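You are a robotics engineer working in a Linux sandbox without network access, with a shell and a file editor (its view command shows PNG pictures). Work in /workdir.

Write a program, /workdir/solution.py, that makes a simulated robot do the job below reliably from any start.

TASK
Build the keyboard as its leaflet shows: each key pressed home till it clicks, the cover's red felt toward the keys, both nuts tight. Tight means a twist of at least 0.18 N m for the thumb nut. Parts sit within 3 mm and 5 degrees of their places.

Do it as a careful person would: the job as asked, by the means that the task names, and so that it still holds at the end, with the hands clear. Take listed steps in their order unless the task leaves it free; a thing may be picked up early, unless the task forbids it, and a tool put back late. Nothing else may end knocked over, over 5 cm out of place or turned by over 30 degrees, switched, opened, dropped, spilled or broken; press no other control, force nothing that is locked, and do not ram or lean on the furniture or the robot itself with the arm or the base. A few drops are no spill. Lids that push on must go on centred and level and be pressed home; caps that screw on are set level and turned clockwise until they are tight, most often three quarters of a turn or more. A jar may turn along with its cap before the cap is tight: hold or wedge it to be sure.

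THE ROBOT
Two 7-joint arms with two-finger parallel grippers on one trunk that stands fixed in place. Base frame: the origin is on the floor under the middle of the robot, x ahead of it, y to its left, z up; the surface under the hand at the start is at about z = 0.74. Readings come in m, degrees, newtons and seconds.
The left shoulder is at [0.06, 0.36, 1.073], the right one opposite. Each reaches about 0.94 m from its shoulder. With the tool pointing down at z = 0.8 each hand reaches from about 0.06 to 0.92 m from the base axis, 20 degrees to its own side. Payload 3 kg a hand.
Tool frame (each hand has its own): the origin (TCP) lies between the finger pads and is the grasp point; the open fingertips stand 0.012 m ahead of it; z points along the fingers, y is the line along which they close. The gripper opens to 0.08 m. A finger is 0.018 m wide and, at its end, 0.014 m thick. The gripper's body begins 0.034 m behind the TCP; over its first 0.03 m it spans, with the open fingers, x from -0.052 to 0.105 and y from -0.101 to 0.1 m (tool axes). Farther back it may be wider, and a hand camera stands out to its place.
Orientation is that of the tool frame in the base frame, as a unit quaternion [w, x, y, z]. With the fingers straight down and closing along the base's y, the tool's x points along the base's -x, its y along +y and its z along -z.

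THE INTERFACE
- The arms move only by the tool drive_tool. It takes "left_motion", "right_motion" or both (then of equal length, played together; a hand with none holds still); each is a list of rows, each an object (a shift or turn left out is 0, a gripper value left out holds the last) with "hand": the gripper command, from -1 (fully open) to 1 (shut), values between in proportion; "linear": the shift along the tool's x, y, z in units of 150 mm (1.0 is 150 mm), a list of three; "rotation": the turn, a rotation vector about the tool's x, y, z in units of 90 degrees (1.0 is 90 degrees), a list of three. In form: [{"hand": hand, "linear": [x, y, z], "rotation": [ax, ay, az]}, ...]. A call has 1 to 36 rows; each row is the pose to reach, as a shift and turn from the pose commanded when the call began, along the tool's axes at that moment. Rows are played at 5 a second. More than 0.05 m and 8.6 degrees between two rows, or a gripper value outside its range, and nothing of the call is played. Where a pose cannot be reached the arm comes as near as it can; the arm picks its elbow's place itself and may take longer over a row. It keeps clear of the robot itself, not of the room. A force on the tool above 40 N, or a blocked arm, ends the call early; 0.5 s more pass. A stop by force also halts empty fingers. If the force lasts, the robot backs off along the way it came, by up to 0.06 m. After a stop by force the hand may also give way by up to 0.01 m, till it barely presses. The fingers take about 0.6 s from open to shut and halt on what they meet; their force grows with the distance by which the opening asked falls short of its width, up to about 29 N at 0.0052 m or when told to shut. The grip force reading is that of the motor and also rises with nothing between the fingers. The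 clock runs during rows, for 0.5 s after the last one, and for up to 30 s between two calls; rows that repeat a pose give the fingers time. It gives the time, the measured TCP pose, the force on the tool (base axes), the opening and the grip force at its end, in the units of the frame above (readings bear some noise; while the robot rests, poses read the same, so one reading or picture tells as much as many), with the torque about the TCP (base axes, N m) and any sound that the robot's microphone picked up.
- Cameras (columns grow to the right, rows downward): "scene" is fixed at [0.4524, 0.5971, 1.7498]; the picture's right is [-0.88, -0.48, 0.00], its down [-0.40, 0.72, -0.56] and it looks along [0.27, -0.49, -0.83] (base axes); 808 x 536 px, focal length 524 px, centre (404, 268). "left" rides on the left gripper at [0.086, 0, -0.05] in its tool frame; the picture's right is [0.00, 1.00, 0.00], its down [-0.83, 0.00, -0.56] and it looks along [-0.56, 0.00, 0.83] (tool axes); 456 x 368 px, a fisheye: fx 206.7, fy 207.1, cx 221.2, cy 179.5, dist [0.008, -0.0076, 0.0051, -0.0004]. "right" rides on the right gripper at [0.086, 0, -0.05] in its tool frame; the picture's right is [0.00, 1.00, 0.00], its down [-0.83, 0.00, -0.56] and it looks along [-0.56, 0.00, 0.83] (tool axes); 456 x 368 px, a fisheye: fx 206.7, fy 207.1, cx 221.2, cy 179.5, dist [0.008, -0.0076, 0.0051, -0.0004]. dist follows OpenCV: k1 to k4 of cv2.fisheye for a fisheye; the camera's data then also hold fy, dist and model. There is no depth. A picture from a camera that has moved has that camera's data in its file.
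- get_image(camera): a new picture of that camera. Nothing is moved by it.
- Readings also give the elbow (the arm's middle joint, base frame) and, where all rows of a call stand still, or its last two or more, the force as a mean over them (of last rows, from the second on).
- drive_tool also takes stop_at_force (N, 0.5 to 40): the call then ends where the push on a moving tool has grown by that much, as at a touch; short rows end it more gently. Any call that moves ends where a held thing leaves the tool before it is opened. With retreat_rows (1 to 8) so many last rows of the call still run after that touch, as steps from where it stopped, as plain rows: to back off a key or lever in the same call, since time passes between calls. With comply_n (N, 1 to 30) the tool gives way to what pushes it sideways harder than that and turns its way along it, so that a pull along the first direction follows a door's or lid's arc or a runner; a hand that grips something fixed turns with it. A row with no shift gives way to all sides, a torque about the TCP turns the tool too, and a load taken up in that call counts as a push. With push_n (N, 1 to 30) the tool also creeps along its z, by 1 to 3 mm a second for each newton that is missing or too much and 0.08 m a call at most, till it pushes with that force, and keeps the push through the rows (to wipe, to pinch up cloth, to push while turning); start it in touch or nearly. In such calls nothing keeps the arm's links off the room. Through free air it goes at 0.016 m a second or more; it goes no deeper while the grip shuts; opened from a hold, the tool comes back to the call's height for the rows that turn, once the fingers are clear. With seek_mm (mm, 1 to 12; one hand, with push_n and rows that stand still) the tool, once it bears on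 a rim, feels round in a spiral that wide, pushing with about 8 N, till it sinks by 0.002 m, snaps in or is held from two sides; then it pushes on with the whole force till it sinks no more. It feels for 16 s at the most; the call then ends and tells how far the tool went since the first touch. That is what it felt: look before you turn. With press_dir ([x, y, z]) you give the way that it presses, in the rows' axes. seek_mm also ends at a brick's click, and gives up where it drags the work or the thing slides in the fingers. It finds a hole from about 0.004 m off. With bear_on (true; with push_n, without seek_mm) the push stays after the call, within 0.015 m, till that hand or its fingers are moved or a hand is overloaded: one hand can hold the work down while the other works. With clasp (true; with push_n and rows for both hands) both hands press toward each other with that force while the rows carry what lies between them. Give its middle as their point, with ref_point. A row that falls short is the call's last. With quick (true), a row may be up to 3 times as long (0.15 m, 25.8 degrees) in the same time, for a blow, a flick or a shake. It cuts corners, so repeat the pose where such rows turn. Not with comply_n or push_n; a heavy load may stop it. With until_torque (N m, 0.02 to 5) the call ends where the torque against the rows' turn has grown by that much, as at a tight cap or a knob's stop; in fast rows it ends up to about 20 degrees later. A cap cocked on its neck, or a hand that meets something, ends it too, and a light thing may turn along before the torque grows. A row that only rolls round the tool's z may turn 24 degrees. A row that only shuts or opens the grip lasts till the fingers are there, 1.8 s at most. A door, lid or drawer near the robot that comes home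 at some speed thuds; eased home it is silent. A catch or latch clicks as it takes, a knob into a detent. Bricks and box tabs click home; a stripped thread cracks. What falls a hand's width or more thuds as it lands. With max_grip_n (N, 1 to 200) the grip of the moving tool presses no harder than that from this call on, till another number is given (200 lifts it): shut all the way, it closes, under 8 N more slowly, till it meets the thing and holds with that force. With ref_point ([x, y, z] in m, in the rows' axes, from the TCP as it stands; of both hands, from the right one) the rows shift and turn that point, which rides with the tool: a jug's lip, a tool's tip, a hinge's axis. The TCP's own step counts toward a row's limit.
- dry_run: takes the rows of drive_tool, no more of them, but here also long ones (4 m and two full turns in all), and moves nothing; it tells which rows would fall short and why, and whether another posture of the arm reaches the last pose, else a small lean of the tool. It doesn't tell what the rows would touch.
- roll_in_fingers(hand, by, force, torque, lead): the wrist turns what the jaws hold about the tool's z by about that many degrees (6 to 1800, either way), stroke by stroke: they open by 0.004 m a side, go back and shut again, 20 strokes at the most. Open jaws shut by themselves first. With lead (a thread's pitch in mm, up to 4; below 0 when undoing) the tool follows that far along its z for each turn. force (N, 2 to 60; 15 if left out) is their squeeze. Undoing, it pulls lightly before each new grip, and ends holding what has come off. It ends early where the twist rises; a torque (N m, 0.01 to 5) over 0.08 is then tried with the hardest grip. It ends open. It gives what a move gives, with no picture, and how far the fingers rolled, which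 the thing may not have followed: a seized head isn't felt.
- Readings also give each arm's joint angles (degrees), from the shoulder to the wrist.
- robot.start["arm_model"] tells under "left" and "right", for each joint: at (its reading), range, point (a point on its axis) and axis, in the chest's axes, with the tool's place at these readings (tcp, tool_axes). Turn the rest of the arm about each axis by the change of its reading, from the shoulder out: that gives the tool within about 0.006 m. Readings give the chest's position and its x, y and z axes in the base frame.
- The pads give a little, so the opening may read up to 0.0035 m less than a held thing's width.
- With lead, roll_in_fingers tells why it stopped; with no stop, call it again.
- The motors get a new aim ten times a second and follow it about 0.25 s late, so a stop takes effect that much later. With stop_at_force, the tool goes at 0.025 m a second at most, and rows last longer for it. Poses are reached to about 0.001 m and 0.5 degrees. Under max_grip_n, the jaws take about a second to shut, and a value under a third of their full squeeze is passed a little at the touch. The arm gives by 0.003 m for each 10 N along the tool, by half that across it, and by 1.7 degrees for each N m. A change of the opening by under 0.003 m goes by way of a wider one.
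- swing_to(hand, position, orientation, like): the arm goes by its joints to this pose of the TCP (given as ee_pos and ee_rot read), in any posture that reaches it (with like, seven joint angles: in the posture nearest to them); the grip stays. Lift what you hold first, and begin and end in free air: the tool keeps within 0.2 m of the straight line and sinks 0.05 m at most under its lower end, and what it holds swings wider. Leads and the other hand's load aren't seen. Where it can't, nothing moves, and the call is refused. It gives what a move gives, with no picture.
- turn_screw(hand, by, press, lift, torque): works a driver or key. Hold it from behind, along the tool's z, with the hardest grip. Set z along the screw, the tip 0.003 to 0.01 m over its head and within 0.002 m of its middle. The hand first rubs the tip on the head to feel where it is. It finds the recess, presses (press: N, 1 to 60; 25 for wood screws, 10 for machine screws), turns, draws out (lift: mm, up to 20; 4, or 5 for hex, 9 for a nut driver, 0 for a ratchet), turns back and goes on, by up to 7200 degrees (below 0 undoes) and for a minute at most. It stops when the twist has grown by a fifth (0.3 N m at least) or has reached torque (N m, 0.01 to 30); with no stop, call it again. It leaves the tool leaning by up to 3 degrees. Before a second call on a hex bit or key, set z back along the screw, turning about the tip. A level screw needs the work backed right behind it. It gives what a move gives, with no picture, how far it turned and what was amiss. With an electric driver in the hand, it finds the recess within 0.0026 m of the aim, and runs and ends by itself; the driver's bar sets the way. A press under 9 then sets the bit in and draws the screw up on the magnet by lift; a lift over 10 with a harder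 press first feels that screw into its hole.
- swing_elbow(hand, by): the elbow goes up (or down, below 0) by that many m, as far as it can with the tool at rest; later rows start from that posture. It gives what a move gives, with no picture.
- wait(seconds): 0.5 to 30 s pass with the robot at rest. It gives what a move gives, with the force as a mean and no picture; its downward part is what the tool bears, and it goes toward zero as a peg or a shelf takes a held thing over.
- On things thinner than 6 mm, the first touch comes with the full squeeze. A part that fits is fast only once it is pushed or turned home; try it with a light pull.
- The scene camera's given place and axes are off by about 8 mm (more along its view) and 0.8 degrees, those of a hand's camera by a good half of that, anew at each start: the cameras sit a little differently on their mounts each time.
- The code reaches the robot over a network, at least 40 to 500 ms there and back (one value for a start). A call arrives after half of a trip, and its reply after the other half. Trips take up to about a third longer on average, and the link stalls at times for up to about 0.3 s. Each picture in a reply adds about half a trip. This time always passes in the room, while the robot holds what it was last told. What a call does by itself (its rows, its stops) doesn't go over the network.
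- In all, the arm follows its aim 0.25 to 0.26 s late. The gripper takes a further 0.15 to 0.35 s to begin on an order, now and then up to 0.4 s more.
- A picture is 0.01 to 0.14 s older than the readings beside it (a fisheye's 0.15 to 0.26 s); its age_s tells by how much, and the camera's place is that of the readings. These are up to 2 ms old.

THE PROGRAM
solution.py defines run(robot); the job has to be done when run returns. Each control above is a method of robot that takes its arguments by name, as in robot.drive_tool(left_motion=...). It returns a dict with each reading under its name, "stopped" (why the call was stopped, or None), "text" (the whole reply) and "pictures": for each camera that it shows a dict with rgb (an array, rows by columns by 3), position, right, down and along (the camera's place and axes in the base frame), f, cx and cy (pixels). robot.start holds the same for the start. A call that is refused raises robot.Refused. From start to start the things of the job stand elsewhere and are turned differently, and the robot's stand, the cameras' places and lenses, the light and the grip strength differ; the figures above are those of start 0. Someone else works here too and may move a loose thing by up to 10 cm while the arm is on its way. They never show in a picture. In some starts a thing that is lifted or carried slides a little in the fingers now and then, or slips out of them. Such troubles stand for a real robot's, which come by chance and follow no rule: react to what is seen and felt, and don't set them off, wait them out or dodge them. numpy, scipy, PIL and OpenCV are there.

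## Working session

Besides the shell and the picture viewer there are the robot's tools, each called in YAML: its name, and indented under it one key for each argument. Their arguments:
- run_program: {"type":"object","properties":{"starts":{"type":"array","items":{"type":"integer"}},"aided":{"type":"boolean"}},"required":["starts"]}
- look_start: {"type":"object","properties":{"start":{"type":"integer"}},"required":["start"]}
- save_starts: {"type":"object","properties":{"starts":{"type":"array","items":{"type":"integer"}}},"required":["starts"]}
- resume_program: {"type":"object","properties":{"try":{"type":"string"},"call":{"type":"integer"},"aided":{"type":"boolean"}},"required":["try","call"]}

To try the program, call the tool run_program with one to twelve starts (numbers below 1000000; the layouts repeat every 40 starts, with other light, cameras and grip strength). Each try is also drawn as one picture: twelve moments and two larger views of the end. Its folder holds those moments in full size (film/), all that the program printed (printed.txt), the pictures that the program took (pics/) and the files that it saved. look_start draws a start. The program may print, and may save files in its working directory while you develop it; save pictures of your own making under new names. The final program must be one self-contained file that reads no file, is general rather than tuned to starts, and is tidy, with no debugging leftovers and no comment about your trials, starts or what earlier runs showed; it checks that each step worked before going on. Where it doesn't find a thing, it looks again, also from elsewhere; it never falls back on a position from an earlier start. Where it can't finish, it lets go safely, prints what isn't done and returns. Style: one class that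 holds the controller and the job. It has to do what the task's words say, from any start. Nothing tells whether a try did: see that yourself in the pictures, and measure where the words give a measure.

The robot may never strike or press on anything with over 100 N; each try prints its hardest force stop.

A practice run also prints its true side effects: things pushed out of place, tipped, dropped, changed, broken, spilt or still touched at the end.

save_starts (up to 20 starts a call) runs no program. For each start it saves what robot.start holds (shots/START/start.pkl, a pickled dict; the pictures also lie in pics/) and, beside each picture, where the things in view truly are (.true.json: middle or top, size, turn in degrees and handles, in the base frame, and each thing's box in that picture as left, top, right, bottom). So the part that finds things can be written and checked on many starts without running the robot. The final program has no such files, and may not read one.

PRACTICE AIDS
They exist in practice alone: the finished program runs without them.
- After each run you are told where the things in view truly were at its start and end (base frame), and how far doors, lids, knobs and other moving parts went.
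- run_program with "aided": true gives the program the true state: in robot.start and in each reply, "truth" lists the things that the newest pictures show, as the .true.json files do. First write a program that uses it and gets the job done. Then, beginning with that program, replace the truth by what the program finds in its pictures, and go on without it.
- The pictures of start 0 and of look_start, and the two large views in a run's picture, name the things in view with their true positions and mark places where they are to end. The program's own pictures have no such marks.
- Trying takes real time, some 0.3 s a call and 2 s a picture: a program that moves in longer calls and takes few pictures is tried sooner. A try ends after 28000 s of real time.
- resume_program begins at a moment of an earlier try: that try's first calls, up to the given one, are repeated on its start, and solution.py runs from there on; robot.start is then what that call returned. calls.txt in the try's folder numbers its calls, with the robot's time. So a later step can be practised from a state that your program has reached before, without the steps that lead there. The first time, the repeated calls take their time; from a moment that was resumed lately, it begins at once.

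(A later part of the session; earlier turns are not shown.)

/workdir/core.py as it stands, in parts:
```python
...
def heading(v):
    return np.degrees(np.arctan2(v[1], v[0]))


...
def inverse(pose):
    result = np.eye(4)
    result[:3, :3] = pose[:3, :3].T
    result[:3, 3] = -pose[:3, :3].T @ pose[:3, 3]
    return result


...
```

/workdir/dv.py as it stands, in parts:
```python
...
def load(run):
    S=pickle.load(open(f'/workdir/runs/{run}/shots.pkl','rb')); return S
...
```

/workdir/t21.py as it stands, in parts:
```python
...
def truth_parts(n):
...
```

```bash
cd /workdir && cat src/g_reach.py src/h_plan.py
```

```text
# ---------------------------------------------------------------- where a hand can go

SIDE = {"left": 1, "right": -1}
SHOULDERS = {hand: np.array([0.06, 0.36 * side, 1.073]) for hand, side in SIDE.items()}
POINTING_DOWN = turn(Y, 180)
OPEN = 80 * MM
CHART_CORNER, CHART_CELLS = np.array([0.15, -0.85]), (1050, 1700)
BODY_POINTS = np.vstack([solid(*HAND_BODY, spacing=12 * MM).points, *HAND_BODY,
                         box([1], range(-96, 97, 12), [-35])])
FINGER_POINTS = np.vstack([solid(*fingers(0)[2:], spacing=5 * MM).points, *fingers(0)[2:],
                           box((-4, 4), (5, 9), [12.4])])


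def wrist_of(hand, tools):
    """Where the wrist joint lies for tool poses (n x 4 x 4), with the elbow upright."""
    along = tools[:, :3, 2]
    flange = tools[:, :3, 3] - 0.2072 * along - SHOULDERS[hand]
    return flange - 0.088 * unit(flange - along * np.sum(flange * along, axis=1, keepdims=True))


def arm_strain(hand, tools):
    """How awkward tool poses are for an arm: 0 at ease, infinite out of reach."""
    wrist, along = wrist_of(hand, tools), tools[:, :3, 2]
    span = np.linalg.norm(wrist, axis=1)
    forearm = np.arcsin(wrist[:, 2] / span) - np.arccos(np.clip((span ** 2 + 0.0476) / (0.7856 * span), -1, 1))
    bend = wrap(np.degrees(forearm - np.arctan2(along[:, 2], np.sum(along * unit(wrist * [1, 1, 0]), axis=1))) - 12)
    roll = abs(wrist_roll(hand, tools))
    strain = (ramp(span, 0.68, 0.715) + 2 * ramp(bend, 20, -25) + ramp(roll, 100, 150)
              + ramp(-SIDE[hand] * tools[:, 1, 3], 0, 0.25))
    possible = (span < 0.716) & (span > 0.25) & (bend > -26) & (roll < 152)
    return np.where(possible & (wrist[:, 2] + SHOULDERS[hand][2] > CASE_Z + 0.08), strain, np.inf)


def upright_yaw(tools):
    """The heading of tools once their lean is taken out; 0 with the camera toward the robot."""
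    x, z = tools[..., :3, 0], tools[..., :3, 2]
    level = x[..., :2] + z[..., :2] * x[..., 2:] / (1 - z[..., 2:])
    return np.degrees(np.arctan2(-level[..., 1], -level[..., 0]))


def wrist_roll(hand, tools):
    """The last joint's angle from the middle of its range, as a turn about the vertical."""
    offset = tools[..., :3, 3] - 0.2 * tools[..., :3, 2] - SHOULDERS[hand]
    return wrap(upright_yaw(tools) - np.degrees(np.arctan2(offset[..., 1], offset[..., 0])) + 45 * SIDE[hand])


def between(hand, start, end, shares):
    """Tool poses on the way from one to another, turning the way that the wrist allows."""
    leans = [turn_of(turn_onto(-Z, pose[:3, 2])) for pose in (start, end)]
    first, sweep = upright_yaw(start), wrap(upright_yaw(end) - upright_yaw(start))
    sweep += 360 * round((wrist_roll(hand, end) - wrist_roll(hand, start) - sweep) / 360)
    return np.array([shift(start[:3, 3] + s * (end[:3, 3] - start[:3, 3])) @ turn(leans[0] + s * (leans[1] - leans[0]))
                     @ turn(Z, first + s * sweep) @ POINTING_DOWN for s in shares])


def draw_heights(heights, members):
    """A copy of a height chart with (solid, pose) members added."""
    heights = heights.copy()
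    for member in members:
        placed = assembled([member])
        low, high = (np.clip((end(placed.corners[:, :2], axis=0) - CHART_CORNER) / MM + more, 0, CHART_CELLS).astype(int)
                     for end, more in ((np.min, 0), (np.max, 2)))
        patch = heights[low[0]:high[0], low[1]:high[1]]
        cells = np.dstack(np.mgrid[low[0]:high[0], low[1]:high[1]]).reshape(-1, 2) * MM + CHART_CORNER
        patch[:] = np.maximum(patch, top_of(placed, cells).reshape(patch.shape))
    return heights


def height_at(heights, points):
    cells = np.clip(((points[..., :2] - CHART_CORNER) / MM + 0.5).astype(int), 0, np.array(CHART_CELLS) - 1)
    return heights[cells[..., 0], cells[..., 1]]


def make_chart(heights, case):
    """What the hand must keep off: heights, also widened for its fingers and for its body."""
    near, wide = (cv2.dilate(heights, cv2.getStructuringElement(cv2.MORPH_ELLIPSE, (n, n))) for n in (3, 13))
    return Record(heights=heights, near=near, wide=wide, case=case)


def stand_distance(case, points):
    """How far points are from the ledge and the leaflets that lean back over it."""
    x = (points - case[:3, 3]) @ case[:3, 0] - LEDGE_X
    z = points[..., 2] - case[2, 3]
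    return np.maximum(np.maximum(-x, LEDGE_Z[0] - z), (z - LEDGE_Z[1]) * 0.54 - x * 0.84)


def place_points(tools, points):
    return points @ tools[:, :3, :3].transpose(0, 2, 1) + tools[:, None, :3, 3]


def hand_points(tools, opening):
    """Points on the fingers and on the body of the hand, for each tool pose."""
    finger = place_points(tools, FINGER_POINTS * [1, 0, 1])
    aside = (FINGER_POINTS[:, 1] + np.reshape(opening, (-1, 1)) / 2)[..., None] * tools[:, None, :3, 1]
    return np.hstack([finger + aside, finger - aside]), place_points(tools, BODY_POINTS)


def room(chart, tools, opening, load=None):
    """How far the hand, and the points of its load, stay above or off everything at tool poses."""
    finger, body = hand_points(tools, opening)
    groups = [(finger, chart.near, 0), (body, chart.wide, 2 * MM)]
    if load is not None:
        groups.append((place_points(tools, load), chart.near, 0))
    return np.min([np.minimum(points[..., 2] - height_at(heights, points), stand_distance(chart.case, points))
                   .min(axis=1, initial=1) - margin for points, heights, margin in groups], axis=0)


def room_from(shape, pose, tools, opening):
    """How far the hand stays off one solid."""
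    points = np.hstack(hand_points(inverse(pose) @ tools, opening))
    return distance_to(shape, points.reshape(-1, 3)).reshape(points.shape[:2]).min(axis=1, initial=1)


def way_points(hand, start, end, cell=12 * MM):
    distance, degrees = gap(start, end)
    count = 2 + int(max(distance / cell, degrees / 6, abs(wrist_roll(hand, end) - wrist_roll(hand, start)) / 6))
    return between(hand, start, end, np.linspace(0, 1, count))


def find_route(chart, hand, start, end, opening, load=None):
    """Corners of a free way between two tool poses, or None."""
    ends = np.array([start, end])
    needed = np.clip(room(chart, ends, opening, load).min() - 2 * MM, -5 * MM, 8 * MM)

    def raised(pose, height, back):
        local = carry(inverse(chart.case), pose[:3, 3])
        return shift(max(height - pose[2, 3], 0) * Z - np.clip(local[0], 0, back) * chart.case[:3, 0]) @ pose

    for height, back in ((0, 0), (0.84, 0), (0.84, 0.05), (0.88, 0.05), (0.82, 0.12), (0.92, 0.12), (1.0, 0.2)):
        corners = [start, raised(start, height, back), raised(end, height, back), end]
        legs = [way_points(hand, a, b) for a, b in zip(corners, corners[1:])]
        middle = legs[1][2:-2] if height == 0 else legs[1]
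        if (room(chart, np.concatenate(legs), opening, load).min() >= needed
                and room(chart, middle, opening, load).min(initial=1) >= 10 * MM):
            return [b for a, b in zip(corners, corners[1:]) if a is not b and not np.allclose(a, b)] or [end]
    return None


def view_poses(point, distance, yaws, leans):
    """Tool poses whose camera has a point in the upper middle of its picture."""
    eye, look = np.array([86, 0, -50]) * MM, unit(np.array([-0.4, 0, 0.9]))
    return np.array([shift(point) @ turn(lean) @ turn(Z, yaw) @ POINTING_DOWN @ shift(-eye - distance * look)
                     for lean in leans for yaw in yaws])


# ---------------------------------------------------------------- grips and what to do with them

PITCHES = [0] + [sign * pitch for pitch in (8, 16, 24, 31, 38, 43, 48, 58) for sign in (1, -1)]
DEPTHS = {"white": (4.2, 5.5, 10), "black": (5.5, 10), "cover": (8,), "nut": (6.5, 9.5)}
LEAST_ROOM = 1.2 * MM
RESTS = {"white": [np.eye(4), turn(Y, -90)], "black": [np.eye(4), turn(X, 90)],
         "cover": [np.eye(4)], "nut": [np.eye(4), turn(Y, 90)]}


@functools.cache
def grips_of(name):
    """All grips of a kind of part: the tool's pose in the part's axes, and how good each is."""
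    kind, found = KINDS[name], []
    pad = box(np.linspace(-9, 9, 13), [0], np.linspace(-7, 12.4, 14))
    for axis, sides, place, size in kind.holds:
        width = size @ axis
        for side, flip, pitch, depth in itertools.product(sides, (1, -1), PITCHES, DEPTHS[kind.family]):
            pose = np.eye(4)
            pose[:3, :3] = np.array([np.cross(flip * axis, -side), flip * axis, -side]).T
            pose = pose @ turn(Y, pitch)
            offsets = carry(pose, pad)
            level = offsets @ side - (offsets @ side).min()
            touching = level <= depth * MM
            pose[:3, 3] = (place - offsets[touching].mean(axis=0)
                           + side * (abs(size @ side) / 2 - depth * MM + level[touching].mean()))
            lever = np.linalg.norm((place - kind.middle) * (1 - axis) * (1 - abs(side)))
            cost = (lever / (0.2 * kind.size.max()) + abs(pitch) / 40 + 12 / touching.sum() + (depth < 5)
                    + 2 * (width > 0.07))
            final = side[2] > 0.9 and abs(pitch) < 35 and width < 0.07 and (lever < 26 * MM or name == "cover")
            found.append((pose, width, cost, place, final))
    pose, width, cost, place, final = map(np.array, zip(*found))
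    keep = np.concatenate([room_from(kind.shape, np.eye(4), pose[i:i + 100], width[i:i + 100] + 2 * MM) > 0
                           for i in range(0, len(pose), 100)])
    return Record(pose=pose[keep], width=width[keep], cost=cost[keep], place=place[keep], final=final[keep])


def alike_poses(name, pose):
    """The poses in which a part would look and fit the same."""
    if name == "nut":
        level = pose @ turn(Z, heading(pose[2, :2]))
        return [level @ turn(Z, spin) for spin in range(0, 180, 15)]
    return [pose, pose @ turn(Z, 180)] if name == "no-notch key" else [pose]


def way_out(chart, hand, tool, opening, shape, pose):
    """The shift that takes the hand well clear of a part and of all else, or None."""
    for slant in (0, 0.35, 0.8):
        offset = unit(Z - slant * chart.case[:3, 0]) * 55 * MM
        tools = np.array([shift(offset * share) @ tool for share in (0.05, 0.1, 0.2, 0.35, 0.5, 0.75, 1)])
        if (room(chart, tools, opening).min() > LEAST_ROOM and arm_strain(hand, tools).max() < np.inf
                and room_from(shape, pose, tools, opening).min() > 0):
            return offset
    return None


def pick_options(scene, name, pose, twists=(0,)):
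    """The ways to grip a part where it lies, cheapest first.

    With a twist, the fingers come down askew and turn the part into line as they shut.
    """
    kind, grips, options = KINDS[name], grips_of(name), []
    for alike, twist in itertools.product(alike_poses(name, pose), twists):
        tools = alike @ grips.pose
        index = np.flatnonzero((abs(tools[:, 2, 1]) < 0.62) & (tools[:, 2, 2] < -0.45))
        tools, pivots = tools[index], carry(alike, grips.place[index])
        slope = np.arcsin(tools[:, 2, 1])
        excess = np.clip(slope, -0.17, 0.17) - slope
        change = np.tile(np.eye(4), (len(index), 1, 1))
        change[:, :3, :3] = turn(Z, twist)[:3, :3] @ Rotation.from_rotvec(
            unit(np.cross(tools[:, :3, 1], Z)) * excess[:, None]).as_matrix()
        change[:, :3, 3] = pivots - np.einsum("nij,nj->ni", change[:, :3, :3], pivots)
        tools = change @ tools
        strains = {hand: arm_strain(hand, tools) for hand in SIDE}
        waiting = np.minimum(*strains.values()) < np.inf
        for spare, penalty in ((80 * MM, 3),) if twist else ((16 * MM, 0), (10 * MM, 0.3), (5.5 * MM, 1)):
            chosen = np.flatnonzero(waiting)
            openings = np.minimum(grips.width[index[chosen]] + spare, OPEN)
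            free = room(scene.chart, tools[chosen], openings) > LEAST_ROOM
            if twist:
                free[free] = room_from(kind.shape, alike, tools[chosen[free]], OPEN) > 2 * MM
            waiting[chosen[free]] = False
            for i, opening in zip(chosen[free], openings[free]):
                if twist and not sweeps_freely(scene.chart, kind, alike, pivots[i], twist):
                    continue
                cost = grips.cost[index[i]] + penalty + abs(twist) / 30 + 4 * abs(excess[i]) + 1 + tools[i, 2, 2]
                options += [Record(hand=hand, index=index[i], tool=tools[i], opening=opening, part=alike,
                                   twist=twist, cost=cost + strain[i]) for hand, strain in strains.items()
                            if strain[i] < np.inf]
    return sorted(options, key=lambda option: option.cost)


def sweeps_freely(chart, kind, pose, pivot, twist):
    swings = np.array([shift(pivot) @ turn(Z, twist * share) @ shift(-pivot) @ pose for share in (0.25, 0.5, 0.75, 1)])
    points = place_points(swings, kind.shape.points)
    return (points[..., 2] - height_at(chart.heights, points)).min() > -4 * MM


def seat_options(scene, name, seat, grips, widths):
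    """For each hand, the cost of seating a part with each grip, and the turn of a round part."""
    spins = range(0, 360, 15) if name == "nut" else [0]
    highest = {"nut": 0, "cover": 12}.get(name, 7.5) * MM
    costs = {hand: [] for hand in SIDE}
    for spin in spins:
        tools = seat @ turn(Z, spin) @ grips
        lift = np.maximum(LEAST_ROOM - np.minimum(*(room(scene.chart, tools, widths + s) for s in (0, 8 * MM))), 0)
        for hand in SIDE:
            strain = np.maximum(arm_strain(hand, tools), arm_strain(hand, shift(35 * MM * Z) @ tools))
            costs[hand].append(np.where(lift <= highest, strain + lift / (8 * MM), np.inf))
    return {hand: (np.min(cost, axis=0), np.array(spins)[np.argmin(cost, axis=0)]) for hand, cost in costs.items()}


def free_spots(scene, near, radius):
    """Level, empty places to set a part down, the handiest first."""
    chart = scene.chart
    spots = carry(chart.case, plan_grid(np.array([-0.14, 0.02, 0]), 0.18, 0.45, 20 * MM).reshape(-1, 3))
    around = np.vstack([drum(0, 0, radius / MM * share, [0], sides=40) for share in np.linspace(0.1, 1, 8)])
    heights = height_at(chart.wide, spots[:, None] + around)
    spots[:, 2] = height_at(chart.heights, spots)
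    level = (heights.max(axis=1) < spots[:, 2] + MM) & (heights.min(axis=1) > spots[:, 2] - MM) & (spots[:, 2] < BOARD_Z + MM)
    spots = spots[level]
    costs = (np.linalg.norm(spots - near, axis=1) / 0.3
             + np.min([abs(np.linalg.norm((spots - s)[:, :2], axis=1) - 0.57) for s in SHOULDERS.values()], axis=0) / 0.08)
    chosen = []
    for spot in spots[np.argsort(costs)]:
        if len(chosen) < 6 and all(np.linalg.norm(spot - other) > 0.08 for other in chosen):
            chosen.append(spot)
    return chosen


def set_down_options(scene, name, rest, hand, grips, widths, near):
    """Poses in which a part can be set down on one of its faces, each with every grip's cost."""
    kind = KINDS[name]
    lying = shift(-carry(rest, kind.shape.corners)[:, 2].min() * Z) @ rest
    radius = np.linalg.norm(carry(rest, kind.shape.corners)[:, :2], axis=1).max()
    poses = np.array([shift(spot) @ turn(Z, yaw) @ lying for spot in free_spots(scene, near, max(radius + 4 * MM, 0.04))
                      for yaw in range(0, 360, 30)]).reshape(-1, 4, 4)
    tools = (poses[:, None] @ grips).reshape(-1, 4, 4)
    costs = np.where(tools[:, 2, 2] < -0.45, arm_strain(hand, tools), np.inf)
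    chosen = np.flatnonzero(costs < np.inf)
    costs[chosen[room(scene.chart, tools[chosen], np.tile(widths, len(poses))[chosen] + 10 * MM) < LEAST_ROOM]] = np.inf
    distances = np.linalg.norm(poses[:, :3, 3] - near, axis=1)
    return poses, (costs + 1 + tools[:, 2, 2]).reshape(len(poses), len(grips)) + distances[:, None] / 0.3


def moves_toward(scene, name, pose, seat, rests, twists=(0,)):
    """Yields moves that bring a part nearer to its seat, the best first.

    A move is a pick with a goal: the seat itself, or a place from where the part can go on,
    resting in one of the ways that come earlier in rests.
    """
    grips, options = grips_of(name), pick_options(scene, name, pose, twists)
    final = [option for option in options if grips.final[option.index]]
    if final and seat is not None:
        index = sorted({option.index for option in final})
        seating = seat_options(scene, name, seat, grips.pose[index], grips.width[index])
        costs = [option.cost + seating[option.hand][0][index.index(option.index)] for option in final]
        for i in np.argsort(costs)[:8]:
            if costs[i] < np.inf:
                yield Record(**{**vars(final[i]), "cost": costs[i]}, goal=None, carries=1)
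    for count, rest in enumerate(rests):
        candidates = []
        for hand in SIDE:
            usable = {option.index: option for option in options[::-1] if option.hand == hand
                      and (rest @ grips.pose[option.index])[2, 2] < -0.45 and abs((rest @ grips.pose[option.index])[2, 1]) < 0.2}
            usable = sorted(usable.values(), key=lambda option: option.cost)[:24]
            if usable:
                index = [option.index for option in usable]
                poses, costs = set_down_options(scene, name, rest, hand, grips.pose[index], grips.width[index], pose[:3, 3])
                costs = costs + [option.cost for option in usable]
                candidates += [(row.min(), goal, usable[row.argmin()]) for goal, row in zip(poses, costs) if row.min() < np.inf]
        found = []
        for cost, goal, option in sorted(candidates, key=lambda candidate: candidate[0])[:12]:
            onward = Record(cost=0, carries=0) if seat is None else next(
                moves_toward(scene, name, goal, seat, rests[:count]), None)
            if onward:
                found.append(Record(**{**vars(option), "cost": cost + onward.cost}, goal=goal, carries=onward.carries + 1))
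            if len(found) == (3 if scene.thorough else 1):
                break
        yield from sorted(found, key=lambda move: move.cost)
```

```bash
cd /workdir && cat dv.py t21.py t20.py; cat lib0.py lib1.py
```

```text
from core import *
import pickle,json,glob,time,sys
np.set_printoptions(precision=2,suppress=True,linewidth=160)
def tool_of(st,h):
    q=st[h+'_ee_rot']; T=shift(st[h+'_ee_pos']); T[:3,:3]=Rotation.from_quat([*q[1:],q[0]]).as_matrix(); return T
def mount_of(d): return shift(d[:3])@turn(np.degrees(d[3:6]))
def mk(s,mount=None):
    h,st,pic=s[:3]; v=make_view(pic,np.eye(4) if mount is None else mount[h],tool_of(st,h),st[h+'_width']); v.hand=h; v.truth=s[3]; v.tag=s[4]; return v
def load(run):
    S=pickle.load(open(f'/workdir/runs/{run}/shots.pkl','rb')); return S
def save(n,im,f=1):
    im=np.clip(im,0,255).astype(np.uint8)
    if f!=1: im=cv2.resize(im,None,fx=f,fy=f,interpolation=cv2.INTER_CUBIC)
    cv2.imwrite(f'/workdir/v/{n}.png',im[:,:,::-1] if im.ndim==3 else im)
def draw(v,items,f=2,crop=None,gamma=.7,mask=False,text=None):
    im=255*(np.clip(v.rgb,0,255)/255)**gamma
    if mask: im=im*(0.6+0.4*cv2.resize(v.free,im.shape[1::-1]))[...,None]
    im=np.clip(cv2.resize(im,None,fx=f,fy=f,interpolation=cv2.INTER_CUBIC),0,255).astype(np.uint8)
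    for k,(shape,pose,*bl) in enumerate(items):
        e=visible_edges(v,shape,pose,*bl)
        for u in project(v,e.points)*f+(f-1)/2: cv2.circle(im,(int(round(u[0])),int(round(u[1]))),1 if f>2 else 0,[(255,0,0),(0,255,255),(255,255,0),(255,0,255)][k%4],-1)
    if crop is not None:
        c,r=crop; u=(project(v,c)*f).astype(int); r=int(r*f); u=np.clip(u,0,np.array(im.shape[1::-1])); im=cv2.copyMakeBorder(im,r,r,r,r,0)[u[1]:u[1]+2*r,u[0]:u[0]+2*r].copy()
    if text: cv2.putText(im,text,(3,14),0,.45,(255,255,0))
    return im
def grid(ims,n):
    ims=list(ims)
    while len(ims)%n: ims.append(ims[0]*0)
    return np.vstack([np.hstack(ims[i:i+n]) for i in range(0,len(ims),n)])
def pv(T): return np.round(np.r_[T[:3,3]*1000,turn_of(T)],2)
def edge_report(shape,pairs,minlen=3):
    """pairs: (view,pose,blockers); least-squares displacement of each straight model edge"""
    key=lambda p,a:(tuple(np.round(np.abs(a),2)),tuple(np.round((p-a*(p@a))*1000,1)))
    acc={}
    for v,pose,*bl in pairs:
        e=visible_edges(v,shape,pose,*bl)
        if not len(e.points): continue
        off,s=contrast(v,e,2.5); b=s.argmax(1); P=carry(inverse(pose),e.points); A=e.along@pose[:3,:3]; M=e.across@pose[:3,:3]
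        for i in range(len(P)):
            if 0<b[i]<len(off)-1: acc.setdefault(key(P[i],A[i]),[]).append((*M[i],off[b[i]]*e.pixel[i],s[i,b[i]]**2/e.pixel[i]**2,e.pixel[i],s[i,b[i]]))
    for k,r in sorted(acc.items()):
        r=np.array(r)
        if len(r)<minlen: continue
        x=np.zeros(3)
        for _ in range(6):
            w=r[:,4]/(1+((r[:,:3]@x-r[:,3])/r[:,5]/.6)**2); H=(r[:,:3].T*w)@r[:,:3]; x=np.linalg.solve(H+np.eye(3)*w.sum()*.01,(r[:,:3].T*w)@r[:,3])
        print(np.array(k[0]),np.array(k[1]),'->',np.round(x*1000,2),len(r),'%.2f'%r[:,6].mean())
D0,_=pickle.load(open('/workdir/cal0.pkl','rb')); M0={h:mount_of(D0[h]) for h in D0}
def tpose(t):
    return shift(t['centre'])@turn(Z,t['yaw']+90)
LAY=pickle.load(open('/workdir/layouts.pkl','rb'))
def calib(S,n,tags=('case','base'),quiet=False):
    V=[mk(s) for s in S if s[4] in tags]; C=shift([*(LAY[n%40][0]-[.0142,.0213]),CASE_Z]); sight=[]
    for v in V:
        s,T=sight_case(v,C)
        if not quiet: print('  ',v.hand,'%.2f'%s,pv(inverse(C)@T))
        if s>.4: sight.append((v.hand,v.given,inverse(v.pose)@T))
    C,M=solve_mounts(sight,C)
    if not quiet:
        print(n,pv(C),{h:pv(M[h]) for h in M})
        print('   resid',np.array([pv(inverse(C)@g@M[h]@k) for h,g,k in sight]))
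    return C,M
def face_report(shape,pairs,keyf=None,sig=1.0,slack=(5,5,5,1,1,1),minw=5,reach=2.5):
    """joint LS of face offsets and per-view poses. pairs: (view,pose,[blockers])"""
    idx={}; rows=[]
    for vi,(v,pose,*bl) in enumerate(pairs):
        e=visible_edges(v,shape,pose,*bl)
        if not len(e.points): continue
        off,s=contrast(v,e,reach); pk=s*(s==ndimage.maximum_filter1d(s,3)); pk[:,[0,-1]]=0; b=(pk*np.exp(-.5*(off/reach)**2)).argmax(1)
        P=carry(inverse(pose),e.points); Mv=e.across@pose[:3,:3]
        src=np.argmin(np.linalg.norm(shape.points[None]-P[:,None],axis=2),1)
        for i in range(len(P)):
            n1,n2=shape.faces[src[i]]
            if n1@n2>.9999: n2=np.cross(n1,shape.along[src[i]]); n2=n2*np.sign(n2@[1,.9,.8]); pr='p'
            else: pr=''
            B=np.linalg.pinv(np.array([n1,n2])); c=Mv[i]@B; ent=[]
            for n,cc in zip((n1,n2),c):
                k=keyf(P[i],n) if keyf else None
                if k is None: k=pr+str((np.round(n,2)+0).tolist())+' %.1f'%(n@P[i]*1000)
                ent.append((idx.setdefault(k,len(idx)),cc))
            rows.append((vi,ent,np.r_[Mv[i],np.radians(np.cross(P[i],Mv[i]))*1000],e.pixel[i]*1000,off[b[i]],e.weight[i]*pk[i,b[i]]**2))
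    K=len(idx); N=K+6*len(pairs); A=np.zeros((len(rows),N)); y=np.array([r[4] for r in rows]); w0=np.array([r[5] for r in rows])
    for j,(vi,ent,J,px,_,_) in enumerate(rows):
        for k,c in ent: A[j,k]+=c/px
        A[j,K+6*vi:K+6*vi+6]=J/px
    Pr=np.diag(np.r_[np.full(K,1/sig**2),np.tile(1/np.array(slack,float)**2,len(pairs))]); x=np.zeros(N)
    for sp in (2,1,.7,.6,.5,.5):
        w=.15*w0/(1+((A@x-y)/sp)**2)**2; H=(A.T*w)@A; x=np.linalg.solve(H+Pr,(A.T*w)@y)
    for k,i in sorted(idx.items()):
        if H[i,i]>minw: print(f'{k}: {x[i]:+.2f} ({H[i,i]:.0f})',end=' | ')
    print('\nmean pose step',x[K:].reshape(-1,6).mean(0))
def ground_of(C):
    B=assembled([(BOARD,C)])
    return lambda p: np.maximum(top_of(B,p.reshape(-1,3)),TABLE_Z).reshape(p.shape[:-1])
from dv import *
def truth_parts(n):
    c,T=LAY[n]; C=shift([*(c-[.0142,.0213]),CASE_Z]); G=ground_of(C); out=[]; rng=np.random.default_rng(n)
    for t in T:
        name={'white piano key':'left-notch key','black piano key':'black key','hinge cover':'cover','thumb nut':'nut'}.get(t['name'])
        if not name: continue
        k=KINDS[name]; P=tpose(t)
        if t['tilt']>150: P=P@turn(X,180)
        elif t['tilt']>50: P=P@turn(X,90)
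        if name!='nut' and t['tilt']>50 and 0: pass
        best=None
        for m in (0,-3,3):
            B=assembled([(solid(box((-161-m,179.5+m),(-368.7-m,411.3+m),(-26,-14)),spacing=1),C)])
            Q=settle(k,P,lambda p:np.maximum(top_of(B,p),TABLE_Z)); e=abs(Q[2,3]-t['centre'][2])*1000+abs(angle(Q[:3,2],Z)-t['tilt'])*.3
            if best is None or e<best[0]-.3: best=(e,Q)
        out.append(Record(name=name,pose=best[1],err=best[0],t=t))
    return C,out
def study(n):
    C,parts=truth_parts(n); base=draw_heights(np.full(CHART_CELLS,TABLE_Z,np.float32),[(FURNITURE,C),(CASE_BULK,C)]); out=[]
    for p in parts:
        fam=KINDS[p.name].family; si={'white':2,'black':10,'cover':13,'nut':14}[fam]
        H=draw_heights(base,[(KINDS[q.name].shape,q.pose) for q in parts if q is not p]+[(KINDS[k].shape,C@s) for k,s in STEPS[:si]])
        H0=draw_heights(base,[(KINDS[q.name].shape,q.pose) for q in parts if q is not p])
        sc=Record(chart=make_chart(H,C),thorough=False); t=time.time(); tag=''
        ok=lambda m: way_out(sc.chart,m.hand,m.tool,m.opening,KINDS[p.name].shape,p.pose) is not None
        m=next(filter(ok,moves_toward(sc,p.name,p.pose,C@STEPS[si][1],RESTS[fam])),None)
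        if m is None: m=next(filter(ok,moves_toward(sc,p.name,p.pose,C@STEPS[si][1],RESTS[fam],(25,-25,45,45*-1,60,-60))),None); tag='t'
        if m is None:
            sc=Record(chart=make_chart(H0,C),thorough=False); tag='E'
            m=next(filter(ok,moves_toward(sc,p.name,p.pose,C@STEPS[si][1],RESTS[fam],(0,25,-25,45,45*-1,60,-60))),None)
        loc=inverse(C)@p.pose
        if m is None: out.append(f'NONE {fam} xy {np.round(loc[:2,3]*1000)} z {p.pose[2,3]:.3f} yaw {heading(loc[:3,0]):.0f} tilt {p.t["tilt"]} err {p.err:.1f} {time.time()-t:.0f}s |')
        elif m.carries>1 or tag: out.append(f'{fam[0]}{m.carries}{tag}')
    print(n,' '.join(out),flush=True)
if __name__=='__main__':
    for n in map(int,sys.argv[1:]): study(n)
from dv import *
cal=pickle.load(open('cal.pkl','rb')); ims=[]; im2=[]
for n in (2,4,13,18,28,35):
    S,T=load(f'005_start{n}'); C,M=cal[n]; t=time.time()
    V=[mk(s,M) for s in S if s[4]=='survey']; t1=time.time()
    for v in V: weigh_evidence(v,C,CASE_BULK)
    t2=time.time()
    g=carry(C,plan_grid(np.array([-.07,.02,0]),.33,.58,.002)); g[...,2]=ground_of(C)(g)+.007
    E=evidence_from_above(V,g); print(t1-t,t2-t1,time.time()-t2)
    ims.append(255*np.dstack([E['light'],E['dark']*.7,E['dark']])[::-1,::-1])
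    v=V[n%8]; im2.append(np.hstack([255*(v.rgb[::2,::2]/255)**.7,255*np.dstack([v.evidence['light'],v.evidence['dark']*.7+.15*v.known,v.evidence['dark']])]))
a=grid(ims,3); b=grid(im2,3); b=cv2.resize(b,(a.shape[1],int(b.shape[0]*a.shape[1]/b.shape[1])))
save('a',np.vstack([a,b]))
import numpy as np, cv2
from scipy.spatial.transform import Rotation as Rot
def quatR(q): return Rot.from_quat([q[1],q[2],q[3],q[0]]).as_matrix()
def Rz(a): return Rot.from_euler('z',a,degrees=True).as_matrix()
def Ry(a): return Rot.from_euler('y',a,degrees=True).as_matrix()
def Rx(a): return Rot.from_euler('x',a,degrees=True).as_matrix()
DOWN=np.diag([-1.,1,-1])
class Ex:
    def __init__(s,robot):
        s.r=robot; s.s=robot.start
    def pose(s,h): return np.array(s.s[h+'_ee_pos']),quatR(s.s[h+'_ee_rot'])
    def rows(s,h,p,R,step=0.045,ang=8,grip=None):
        p0,R0=s.pose(h)
        d=R0.T@(np.array(p)-p0); rv=Rot.from_matrix(R0.T@R).as_rotvec(degrees=True)
        n=int(max(1,np.ceil(np.linalg.norm(d)/step),np.ceil(np.linalg.norm(rv)/ang)))
        rows=[{'linear':list(d*(i+1)/n/.15),'rotation':list(rv*(i+1)/n/90)} for i in range(n)]
        if grip is not None:
            for r in rows: r['hand']=grip
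        return rows
    def move(s,h,p,R,step=0.045,ang=8,grip=None,hold=1,**kw):
        rows=s.rows(h,p,R,step,ang,grip)
        rows+= [rows[-1]]*hold
        s.s=s.r.drive_tool(**{h+'_motion':rows},**kw)
        q,Q=s.pose(h)
        print('move',h,np.round(p,4),'err',np.round((q-p)*1000,1),np.round(Rot.from_matrix(Q@R.T).as_rotvec(degrees=True),2),s.s['stopped'],s.s['time_s'],list(s.s.get('pictures',{})))
        return s.s
    def grip(s,h,g,**kw):
        s.s=s.r.drive_tool(**{h+'_motion':[{'hand':g}]*2},**kw)
        print('grip',s.s[h+'_width'],s.s[h+'_finger_force'],s.s['time_s'])
    def pic(s,c):
        r=s.r.get_image(camera=c); return r
import pickle,time,os
SH={'left':np.array([0.06,0.36,1.073]),'right':np.array([0.06,-0.36,1.073])}
SG={'left':1,'right':-1}
class Ex2(Ex):
    def __init__(s,robot):
        super().__init__(robot); s.shots=[]; s.truth={}
        s.note(robot.start)
        for c in [c for c in ('left','right') if c in robot.start.get('pictures',{})]: s.shots.append((c,s.state(),robot.start['pictures'][c],robot.start.get('truth'),'start'))
    def state(s): return {k:v for k,v in s.s.items() if k!='pictures'}
    def note(s,r):
        for t in r.get('truth') or []: s.truth[(t['name'],tuple(np.round(t['centre'],2)))]=t
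    def az(s,h,p): return np.degrees(np.arctan2(p[1]-SH[h][1],p[0]-SH[h][0]))
    def split(s,h,p,R):
        tilt=Rot.align_vectors([R[:,2]],[[0,0,-1]])[0]
        Y=tilt.inv().as_matrix()@R@DOWN.T
        yaw=np.degrees(np.arctan2(Y[1,0],Y[0,0])); mid=s.az(h,p)-45*SG[h]
        return tilt.as_rotvec(),mid+(yaw-mid+180)%360-180, abs((yaw-mid+180)%360-180)
    def reach(s,h,p,R):
        z=R[:,2]; f=np.array(p)-z*0.2072-SH[h]; u=f-z*(f@z); u/=np.linalg.norm(u)
        return np.linalg.norm(f-0.088*u)
    def path(s,h,p,R,n=None):
        p0,R0=s.pose(h); t0,y0,_=s.split(h,p0,R0); t1,y1,_=s.split(h,p,R)
        m=int(np.ceil(max(2,1.5*np.linalg.norm(p-p0)/0.1,1.5*(abs(y1-y0)+np.degrees(np.linalg.norm(t1-t0)))/24)))
        if n is None: return m
        rows=[];prev=np.zeros(3)
        for i in range(1,n+1):
            a=i/n;a=a*a*(3-2*a)
            Ri=Rot.from_rotvec(t0+(t1-t0)*a).as_matrix()@Rz(y0+(y1-y0)*a)@DOWN
            rv=Rot.from_matrix(R0.T@Ri).as_rotvec(degrees=True); nr=np.linalg.norm(rv)
            if nr>1 and np.linalg.norm(rv*(1-360/nr)-prev)<np.linalg.norm(rv-prev): rv=rv*(1-360/nr)
            prev=rv
            rows.append({'linear':list(R0.T@(p-p0)*a/.15),'rotation':list(rv/90)})
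        return rows
    def go(s,hold=2,**tg):
        tg={h:(np.array(p,float),R) for h,(p,R) in tg.items()}
        n=max(s.path(h,*t) for h,t in tg.items())
        kw={}
        for h,t in tg.items():
            r=s.path(h,*t,n); kw[h+'_motion']=r+[r[-1]]*hold
        s.s=s.r.drive_tool(quick=True,**kw)
        for h,(p,R) in tg.items():
            q,Q=s.pose(h)
            print('go',h,np.round(p,3),n,'err',np.round((q-p)*1000,1),np.round(Rot.from_matrix(Q@R.T).as_rotvec(degrees=True),1),s.s['stopped'],s.s['time_s'],s.s[h+'_joint angles'],round(s.reach(h,p,R),3),round(s.split(h,p,R)[2]))
    def snap(s,h,tag=''):
        r=s.pic(h); s.note(r); s.shots.append((h,s.state(),r['pictures'][h],r.get('truth'),tag))
```

View /workdir/start0/pics/000_scene.png

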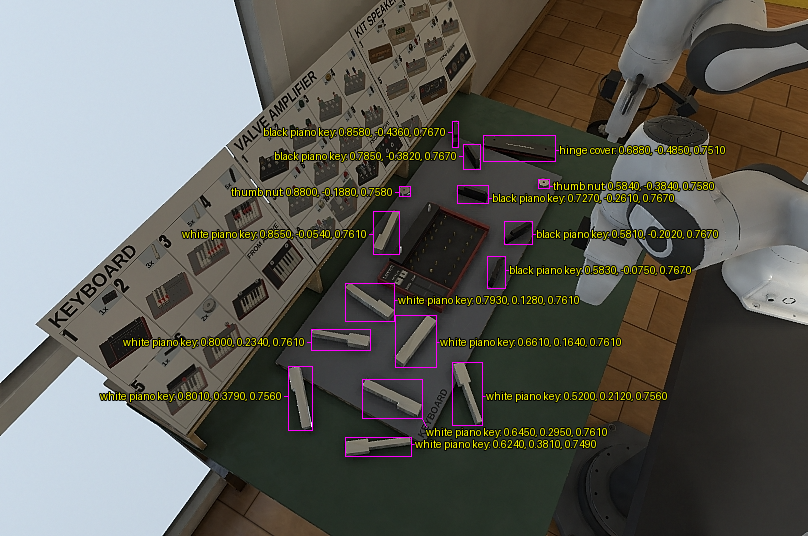

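```bash
cd /workdir && cat ex6.py ex5.py | head -200; ls runs; python3 -c "
import pickle,numpy as np
L=pickle.load(open('layouts.pkl','rb'))
print(L[0])
"
```

```text
def run(robot):
    e=Ex2(robot); log=open('log.txt','w'); h='right'; m='right_motion'
    def call(tag,**kw):
        e.s=robot.drive_tool(**kw); log.write(tag+'\n'+e.s['text']+'\n\n'); log.flush()
        print(tag,e.s[h+'_ee_pos'],e.s[h+'_wrist_force'],(e.s['stopped'] or '')[:50],e.s['time_s'],e.s.get('heard'))
    def rows(d,step):
        p,R=e.pose(h); n=int(np.ceil(np.linalg.norm(d)/step)); v=R.T@np.array(d)/.15
        return [{'linear':list(v*(k+1)/n)} for k in range(n)]
    def near(p):
        e.snap(h); t=min(e.shots[-1][3],key=lambda t:np.linalg.norm(np.array(t['centre'][:2])-p[:2])); print('  ',t['centre'],t['yaw'],t['tilt']); return t
    def goto(p,R): e.go(right=(p,R)); e.go(right=(p,R))
    e.go(left=((0.4,0.5,1.05),DOWN)); call('shut',right_motion=[{'hand':1}])
    t={'centre':[0.855,-0.054,0.761],'yaw':-170}
    for along,d,f,pitch in ((0,[0,-0.03,0],4,25),(0.045,[-0.03,0,0],3,25),(0,[0,-0.04,0],8,25)):
        R=DOWN@Ry(-pitch); ax=Rz(t['yaw']+90)@[1,0,0]; ax=ax*np.sign(-ax[1])
        c=np.array(t['centre'])+ax*along; c[2]=0.770
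        p=c-R@[0.009,0,0.0124]
        e.go(right=(p+[-0.04,0,0.1],R)); goto(p+[0,0,0.006],R); near(p)
        call('touch',**{m:rows([0,0,-0.012],0.001)},stop_at_force=2)
        call('drag',**{m:rows(d,0.003)},push_n=f,press_dir=list(e.pose(h)[1].T@[0,0,-1]))
        call('up',**{m:rows([-0.01,0,0.04],0.02)}); t=near(np.array(t['centre']))
    pickle.dump(e.shots,open('shots.pkl','wb'))
def run(robot):
    e=Ex2(robot); log=open('log.txt','w'); h='right'; m='right_motion'
    def call(tag,**kw):
        e.s=robot.drive_tool(**kw); log.write(tag+'\n'+e.s['text']+'\n\n'); log.flush()
        print(tag,e.s[h+'_ee_pos'],e.s[h+'_wrist_force'],e.s[h+'_width'],(e.s['stopped'] or '')[:70],e.s['time_s'],e.s.get('heard'))
    def rows(d,step):
        p,R=e.pose(h); n=int(np.ceil(np.linalg.norm(d)/step)); v=R.T@np.array(d)/.15
        return [{'linear':list(v*(k+1)/n)} for k in range(n)]
    def near(p):
        e.snap(h); t=min(e.shots[-1][3],key=lambda t:np.linalg.norm(np.array(t['centre'][:2])-p[:2])); print('  ',t['centre'],t['yaw'],t['tilt']); return t
    def goto(p,R): e.go(right=(p,R)); e.go(right=(p,R))
    e.go(left=((0.4,0.5,1.05),DOWN)); call('shut',right_motion=[{'hand':1}])
    R=DOWN@Ry(-18); p=np.array([0.845,-0.004,0.770+0.0142+0.005])
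    e.go(right=((0.78,0,0.9),R)); e.go(right=(p+[-0.02,0,0.03],R)); goto(p,R); near(p)
    call('touch',**{m:rows([0,0,-0.01],0.001)},stop_at_force=2)
    call('drag',**{m:rows([-0.028,-0.006,0],0.003)},push_n=4,press_dir=list(e.pose(h)[1].T@[0,0,-1]))
    call('up',**{m:rows([-0.0,0,0.04],0.02)}); t=near(np.array([0.845,-0.054]))
    call('open',**{m:[{'hand':-1}]})
    p=np.array(t['centre'])+Rz(t['yaw']+90)@[-0.04,0,0]; p[2]=0.774; R=Rz(-22)@DOWN@Ry(-10)
    e.go(right=(p+[-0.02,0,0.06],R)); goto(p+[0,0,0.025],R); call('down',**{m:rows([0,0,-0.025],0.003)},stop_at_force=4)
    call('shut',**{m:[{'hand':1}]*3},max_grip_n=30); near(p); e.go(right=(p+[0,0,0.02],R));  e.go(right=(p+[-0.04,0,0.09],R)); near(p)
    e.go(right=((0.45,0,0.88),DOWN@Ry(-10))); goto((0.45,0,0.764),DOWN@Ry(-10)); call('open',**{m:[{'hand':-1}]}); e.go(right=((0.48,0,0.88),DOWN)); near([0.48,0])
    for p,R in [(np.array([0.858,-0.436,0.778]),DOWN@Ry(-22)),(np.array([0.583,-0.075,0.773]),Rz(4)@DOWN)]:
        e.go(right=(p+[-0.05,0,0.1],R)); e.go(right=(p+[-0.005,0,0.035],R)); goto(p+[0,0,0.02],R); call('down',**{m:rows([0,0,-0.02],0.002)},stop_at_force=3)
        call('shut',**{m:[{'hand':1}]*3}); near(p); e.go(right=(p+[0,0,0.02],R)); e.go(right=(p+[-0.05,0,0.1],R)); near(p)
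        q=np.array([0.45,p[1]-0.05,p[2]-0.011]); e.go(right=(q+[0,0,0.1],R)); goto(q,R); call('open',**{m:[{'hand':-1}]}); e.go(right=(q+[0.03,0,0.1],R)); near(q)
    pickle.dump(e.shots,open('shots.pkl','wb'))
003_start0
004_start0
005_start13
005_start18
005_start2
005_start28
005_start35
005_start4
006_start0
007_start0
008_start0
009_start0
010_start0
011_start0
(array([ 0.724, -0.05 ]), [{'name': 'hinge cover', 'centre': [0.688, -0.485, 0.751], 'size': [0.191, 0.048, 0.01], 'yaw': -163.0, 'tilt': 7, 'foot_top_z': [0.74, 0.763], 'box': [34, 188, 76, 238]}, {'name': 'white piano key', 'centre': [0.801, 0.379, 0.756], 'size': [0.022, 0.12, 0.018], 'yaw': 44.0, 'tilt': 8, 'foot_top_z': [0.739, 0.772], 'box': [324, 228, 347, 250]}, {'name': 'white piano key', 'centre': [0.624, 0.381, 0.749], 'size': [0.022, 0.12, 0.018], 'yaw': 126.0, 'tilt': 0, 'foot_top_z': [0.74, 0.758], 'box': [343, 181, 359, 216]}, {'name': 'white piano key', 'centre': [0.645, 0.295, 0.761], 'size': [0.022, 0.12, 0.018], 'yaw': -87.0, 'tilt': 0, 'foot_top_z': [0.752, 0.77], 'box': [312, 188, 334, 228]}, {'name': 'white piano key', 'centre': [0.793, 0.128, 0.761], 'size': [0.022, 0.12, 0.018], 'yaw': -99.0, 'tilt': 0, 'foot_top_z': [0.752, 0.77], 'box': [244, 233, 262, 264]}, {'name': 'white piano key', 'centre': [0.52, 0.212, 0.756], 'size': [0.022, 0.12, 0.018], 'yaw': 47.0, 'tilt': 9, 'foot_top_z': [0.739, 0.773], 'box': [277, 140, 326, 187]}, {'name': 'white piano key', 'centre': [0.8, 0.234, 0.761], 'size': [0.022, 0.12, 0.018], 'yaw': -72.0, 'tilt': 0, 'foot_top_z': [0.752, 0.77], 'box': [279, 234, 293, 263]}, {'name': 'white piano key', 'centre': [0.855, -0.054, 0.761], 'size': [0.022, 0.12, 0.018], 'yaw': -170.0, 'tilt': 0, 'foot_top_z': [0.752, 0.77], 'box': [170, 259, 209, 268]}, {'name': 'white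 piano key', 'centre': [0.661, 0.164, 0.761], 'size': [0.022, 0.12, 0.018], 'yaw': 174.0, 'tilt': 0, 'foot_top_z': [0.752, 0.77], 'box': [246, 208, 297, 224]}, {'name': 'black piano key', 'centre': [0.785, -0.382, 0.767], 'size': [0.012, 0.077, 0.03], 'yaw': -130.0, 'tilt': 0, 'foot_top_z': [0.752, 0.781], 'box': [81, 232, 95, 250]}, {'name': 'black piano key', 'centre': [0.583, -0.075, 0.767], 'size': [0.012, 0.077, 0.03], 'yaw': -176.0, 'tilt': 0, 'foot_top_z': [0.752, 0.781], 'box': [148, 186, 184, 200]}, {'name': 'black piano key', 'centre': [0.727, -0.261, 0.767], 'size': [0.012, 0.077, 0.03], 'yaw': -85.0, 'tilt': 0, 'foot_top_z': [0.752, 0.781], 'box': [103, 219, 121, 243]}, {'name': 'black piano key', 'centre': [0.581, -0.202, 0.767], 'size': [0.012, 0.077, 0.03], 'yaw': -27.0, 'tilt': 0, 'foot_top_z': [0.752, 0.781], 'box': [98, 181, 131, 201]}, {'name': 'black piano key', 'centre': [0.858, -0.436, 0.767], 'size': [0.012, 0.077, 0.03], 'yaw': 27.0, 'tilt': 0, 'foot_top_z': [0.752, 0.781], 'box': [76, 245, 95, 262]}, {'name': 'thumb nut', 'centre': [0.88, -0.188, 0.758], 'size': [0.026, 0.026, 0.013], 'yaw': -55.0, 'tilt': 0, 'foot_top_z': [0.752, 0.765], 'box': [146, 260, 154, 267]}, {'name': 'thumb nut', 'centre': [0.584, -0.384, 0.758], 'size': [0.026, 0.026, 0.013], 'yaw': -10.0, 'tilt': 0, 'foot_top_z': [0.752, 0.765], 'box': [55, 186, 65, 195]}])
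```

```bash
cd /workdir && cat > t22.py <<'E'
from t21 import *
import collections
cnt=collections.Counter()
for n in range(40):
    C,parts=truth_parts(n)
    for p in parts:
        fam=KINDS[p.name].family; loc=inverse(C)@p.pose; t=p.t['tilt']
        cnt[(fam,0 if t<3 else 10 if t<25 else 45 if t<70 else 90 if t<120 else 180)]+=1
        if (loc[0,3]>.118 and (fam=='nut' and loc[0,3]>.155 or fam!='nut' and abs(loc[0,0])<.6)) or (t>25 and fam!='black'): print(n,fam,'casex %.2f'%C[0,3],np.round(loc[:3,3]*1000),'yaw %.0f'%heading(loc[:3,0]),'tilt',t)
print(sorted(cnt.items()))
E
python3 t22.py
```

```text
0 white casex 0.71 [145.  17.  -5.] yaw -80 tilt 0
0 black casex 0.71 [ 148. -365.    1.] yaw 117 tilt 0
0 nut casex 0.71 [ 170. -117.   -8.] yaw 35 tilt 0
1 white casex 0.66 [ 98. 460.  -9.] yaw 112 tilt 90
1 white casex 0.66 [132.  -8.  -5.] yaw -101 tilt 0
2 white casex 0.66 [-181.  305.   -6.] yaw -175 tilt 90
2 white casex 0.66 [ 87. 442.  -7.] yaw 85 tilt 90
2 white casex 0.66 [149.  67.  -5.] yaw -122 tilt 0
3 black casex 0.66 [ 120. -276.    1.] yaw -126 tilt 0
3 black casex 0.66 [136. -95.   1.] yaw 109 tilt 0
4 nut casex 0.66 [-195. -176.  -20.] yaw 132 tilt 180
4 nut casex 0.66 [ 162. -330.   -8.] yaw 1 tilt 0
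5 white casex 0.66 [134.  98.  -5.] yaw 87 tilt 0
5 white casex 0.66 [-88. 479. -15.] yaw 165 tilt 90
6 white casex 0.66 [154. 389.  -5.] yaw 69 tilt 0
6 black casex 0.66 [167.  93.   1.] yaw -97 tilt 0
6 black casex 0.66 [ 125. -100.    1.] yaw -84 tilt 0
7 white casex 0.71 [ 91. 425. -17.] yaw 0 tilt 33
7 white casex 0.71 [176. 362.  -5.] yaw -90 tilt 0
7 nut casex 0.71 [ 171. -250.   -8.] yaw 141 tilt 0
8 white casex 0.71 [-75. 435.  -6.] yaw 92 tilt 90
8 black casex 0.71 [159.  72.   1.] yaw -105 tilt 0
8 black casex 0.71 [ 168. -214.    1.] yaw -84 tilt 0
9 white casex 0.66 [145. 102.  -5.] yaw 109 tilt 0
9 black casex 0.66 [ 171. -184.    1.] yaw 105 tilt 0
10 white casex 0.71 [144. 436.  -9.] yaw 87 tilt 8
10 black casex 0.71 [169.  36.   1.] yaw 83 tilt 0
10 black casex 0.71 [170. -90.   1.] yaw -86 tilt 0
11 white casex 0.66 [159. 406.  -5.] yaw -70 tilt 0
11 white casex 0.66 [-181.  378.  -15.] yaw 98 tilt 90
12 white casex 0.66 [ 85. 443.  -7.] yaw 103 tilt 90
12 white casex 0.66 [142.  77.  -5.] yaw 88 tilt 0
12 black casex 0.66 [ 172. -356.    1.] yaw -75 tilt 0
12 black casex 0.66 [ 121. -385.   -3.] yaw 112 tilt 14
13 white casex 0.66 [124. 287.  -5.] yaw -89 tilt 0
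13 black casex 0.66 [ 176. -376.   -1.] yaw -73 tilt 17
13 black casex 0.66 [148. -78.   1.] yaw 70 tilt 0
13 nut casex 0.66 [-100. -381.  -13.] yaw -49 tilt 90
14 white casex 0.66 [-190.    8.  -15.] yaw 112 tilt 90
14 black casex 0.66 [ 161. -194.    1.] yaw 111 tilt 0
15 white casex 0.66 [152.  86.  -5.] yaw 67 tilt 0
15 white casex 0.66 [143. 435.  -9.] yaw 122 tilt 9
16 black casex 0.71 [ 173. -237.    1.] yaw -99 tilt 0
17 white casex 0.66 [136. 145.  -5.] yaw -95 tilt 0
17 white casex 0.66 [-170.  273.  -15.] yaw 89 tilt 90
18 white casex 0.66 [144. 438.  -9.] yaw -113 tilt 8
18 white casex 0.66 [  7. 440.  -7.] yaw 101 tilt 90
18 black casex 0.66 [169. -69.   1.] yaw -60 tilt 0
19 white casex 0.66 [-134.  437.   -7.] yaw 83 tilt 90
19 black casex 0.66 [155. -83.   1.] yaw 59 tilt 0
20 white casex 0.66 [149. 121.  -5.] yaw 59 tilt 0
21 white casex 0.66 [153. 142.  -5.] yaw 83 tilt 0
22 white casex 0.66 [-185.  131.   -6.] yaw -177 tilt 90
22 white casex 0.66 [ -2. 432.  -6.] yaw 100 tilt 90
22 white casex 0.66 [121. 154.  -5.] yaw 92 tilt 0
22 white casex 0.66 [150. 406.  -5.] yaw 77 tilt 0
22 black casex 0.66 [ 159. -413.  -11.] yaw 109 tilt 0
23 white casex 0.66 [172. 218.  -5.] yaw -83 tilt 0
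23 white casex 0.66 [124.  40.  -5.] yaw 90 tilt 0
23 nut casex 0.66 [ 163. -288.   -8.] yaw -29 tilt 0
24 white casex 0.66 [-90. 437. -15.] yaw 0 tilt 87
25 white casex 0.66 [161.  93.  -5.] yaw 83 tilt 0
26 white casex 0.66 [158.  59.  -5.] yaw -92 tilt 0
27 white casex 0.66 [-156.  436.   -7.] yaw 108 tilt 90
27 black casex 0.66 [173.  36.   1.] yaw 67 tilt 0
28 white casex 0.71 [115. 450. -15.] yaw 156 tilt 90
28 white casex 0.71 [-109.  433.   -6.] yaw 88 tilt 90
28 nut casex 0.71 [170. -35.  -8.] yaw -77 tilt 0
28 nut casex 0.71 [-168. -254.  -13.] yaw -121 tilt 59
30 white casex 0.71 [-74. 441. -15.] yaw 8 tilt 90
30 white casex 0.71 [138. 366.  -5.] yaw -88 tilt 0
30 white casex 0.71 [147.  77.  -5.] yaw -94 tilt 0
31 white casex 0.71 [-185.  206.   -7.] yaw 178 tilt 90
31 black casex 0.71 [ 171. -299.    1.] yaw 87 tilt 0
31 black casex 0.71 [158. -13.   1.] yaw 97 tilt 0
33 black casex 0.66 [136. -76.   1.] yaw -115 tilt 0
35 white casex 0.71 [ 94. 446.  -8.] yaw 102 tilt 90
37 white casex 0.66 [135.  13.  -5.] yaw 80 tilt 0
37 black casex 0.66 [ 166. -110.    1.] yaw 54 tilt 0
38 white casex 0.66 [139. -57.  -5.] yaw -91 tilt 0
39 white casex 0.71 [142.  98.  -5.] yaw 94 tilt 0
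39 black casex 0.71 [158. -20.   1.] yaw 116 tilt 0
[(('black', 0), 170), (('black', 10), 19), (('black', 90), 11), (('cover', 0), 30), (('cover', 10), 10), (('nut', 0), 77), (('nut', 45), 1), (('nut', 90), 1), (('nut', 180), 1), (('white', 0), 241), (('white', 10), 58), (('white', 45), 1), (('white', 90), 20)]
```

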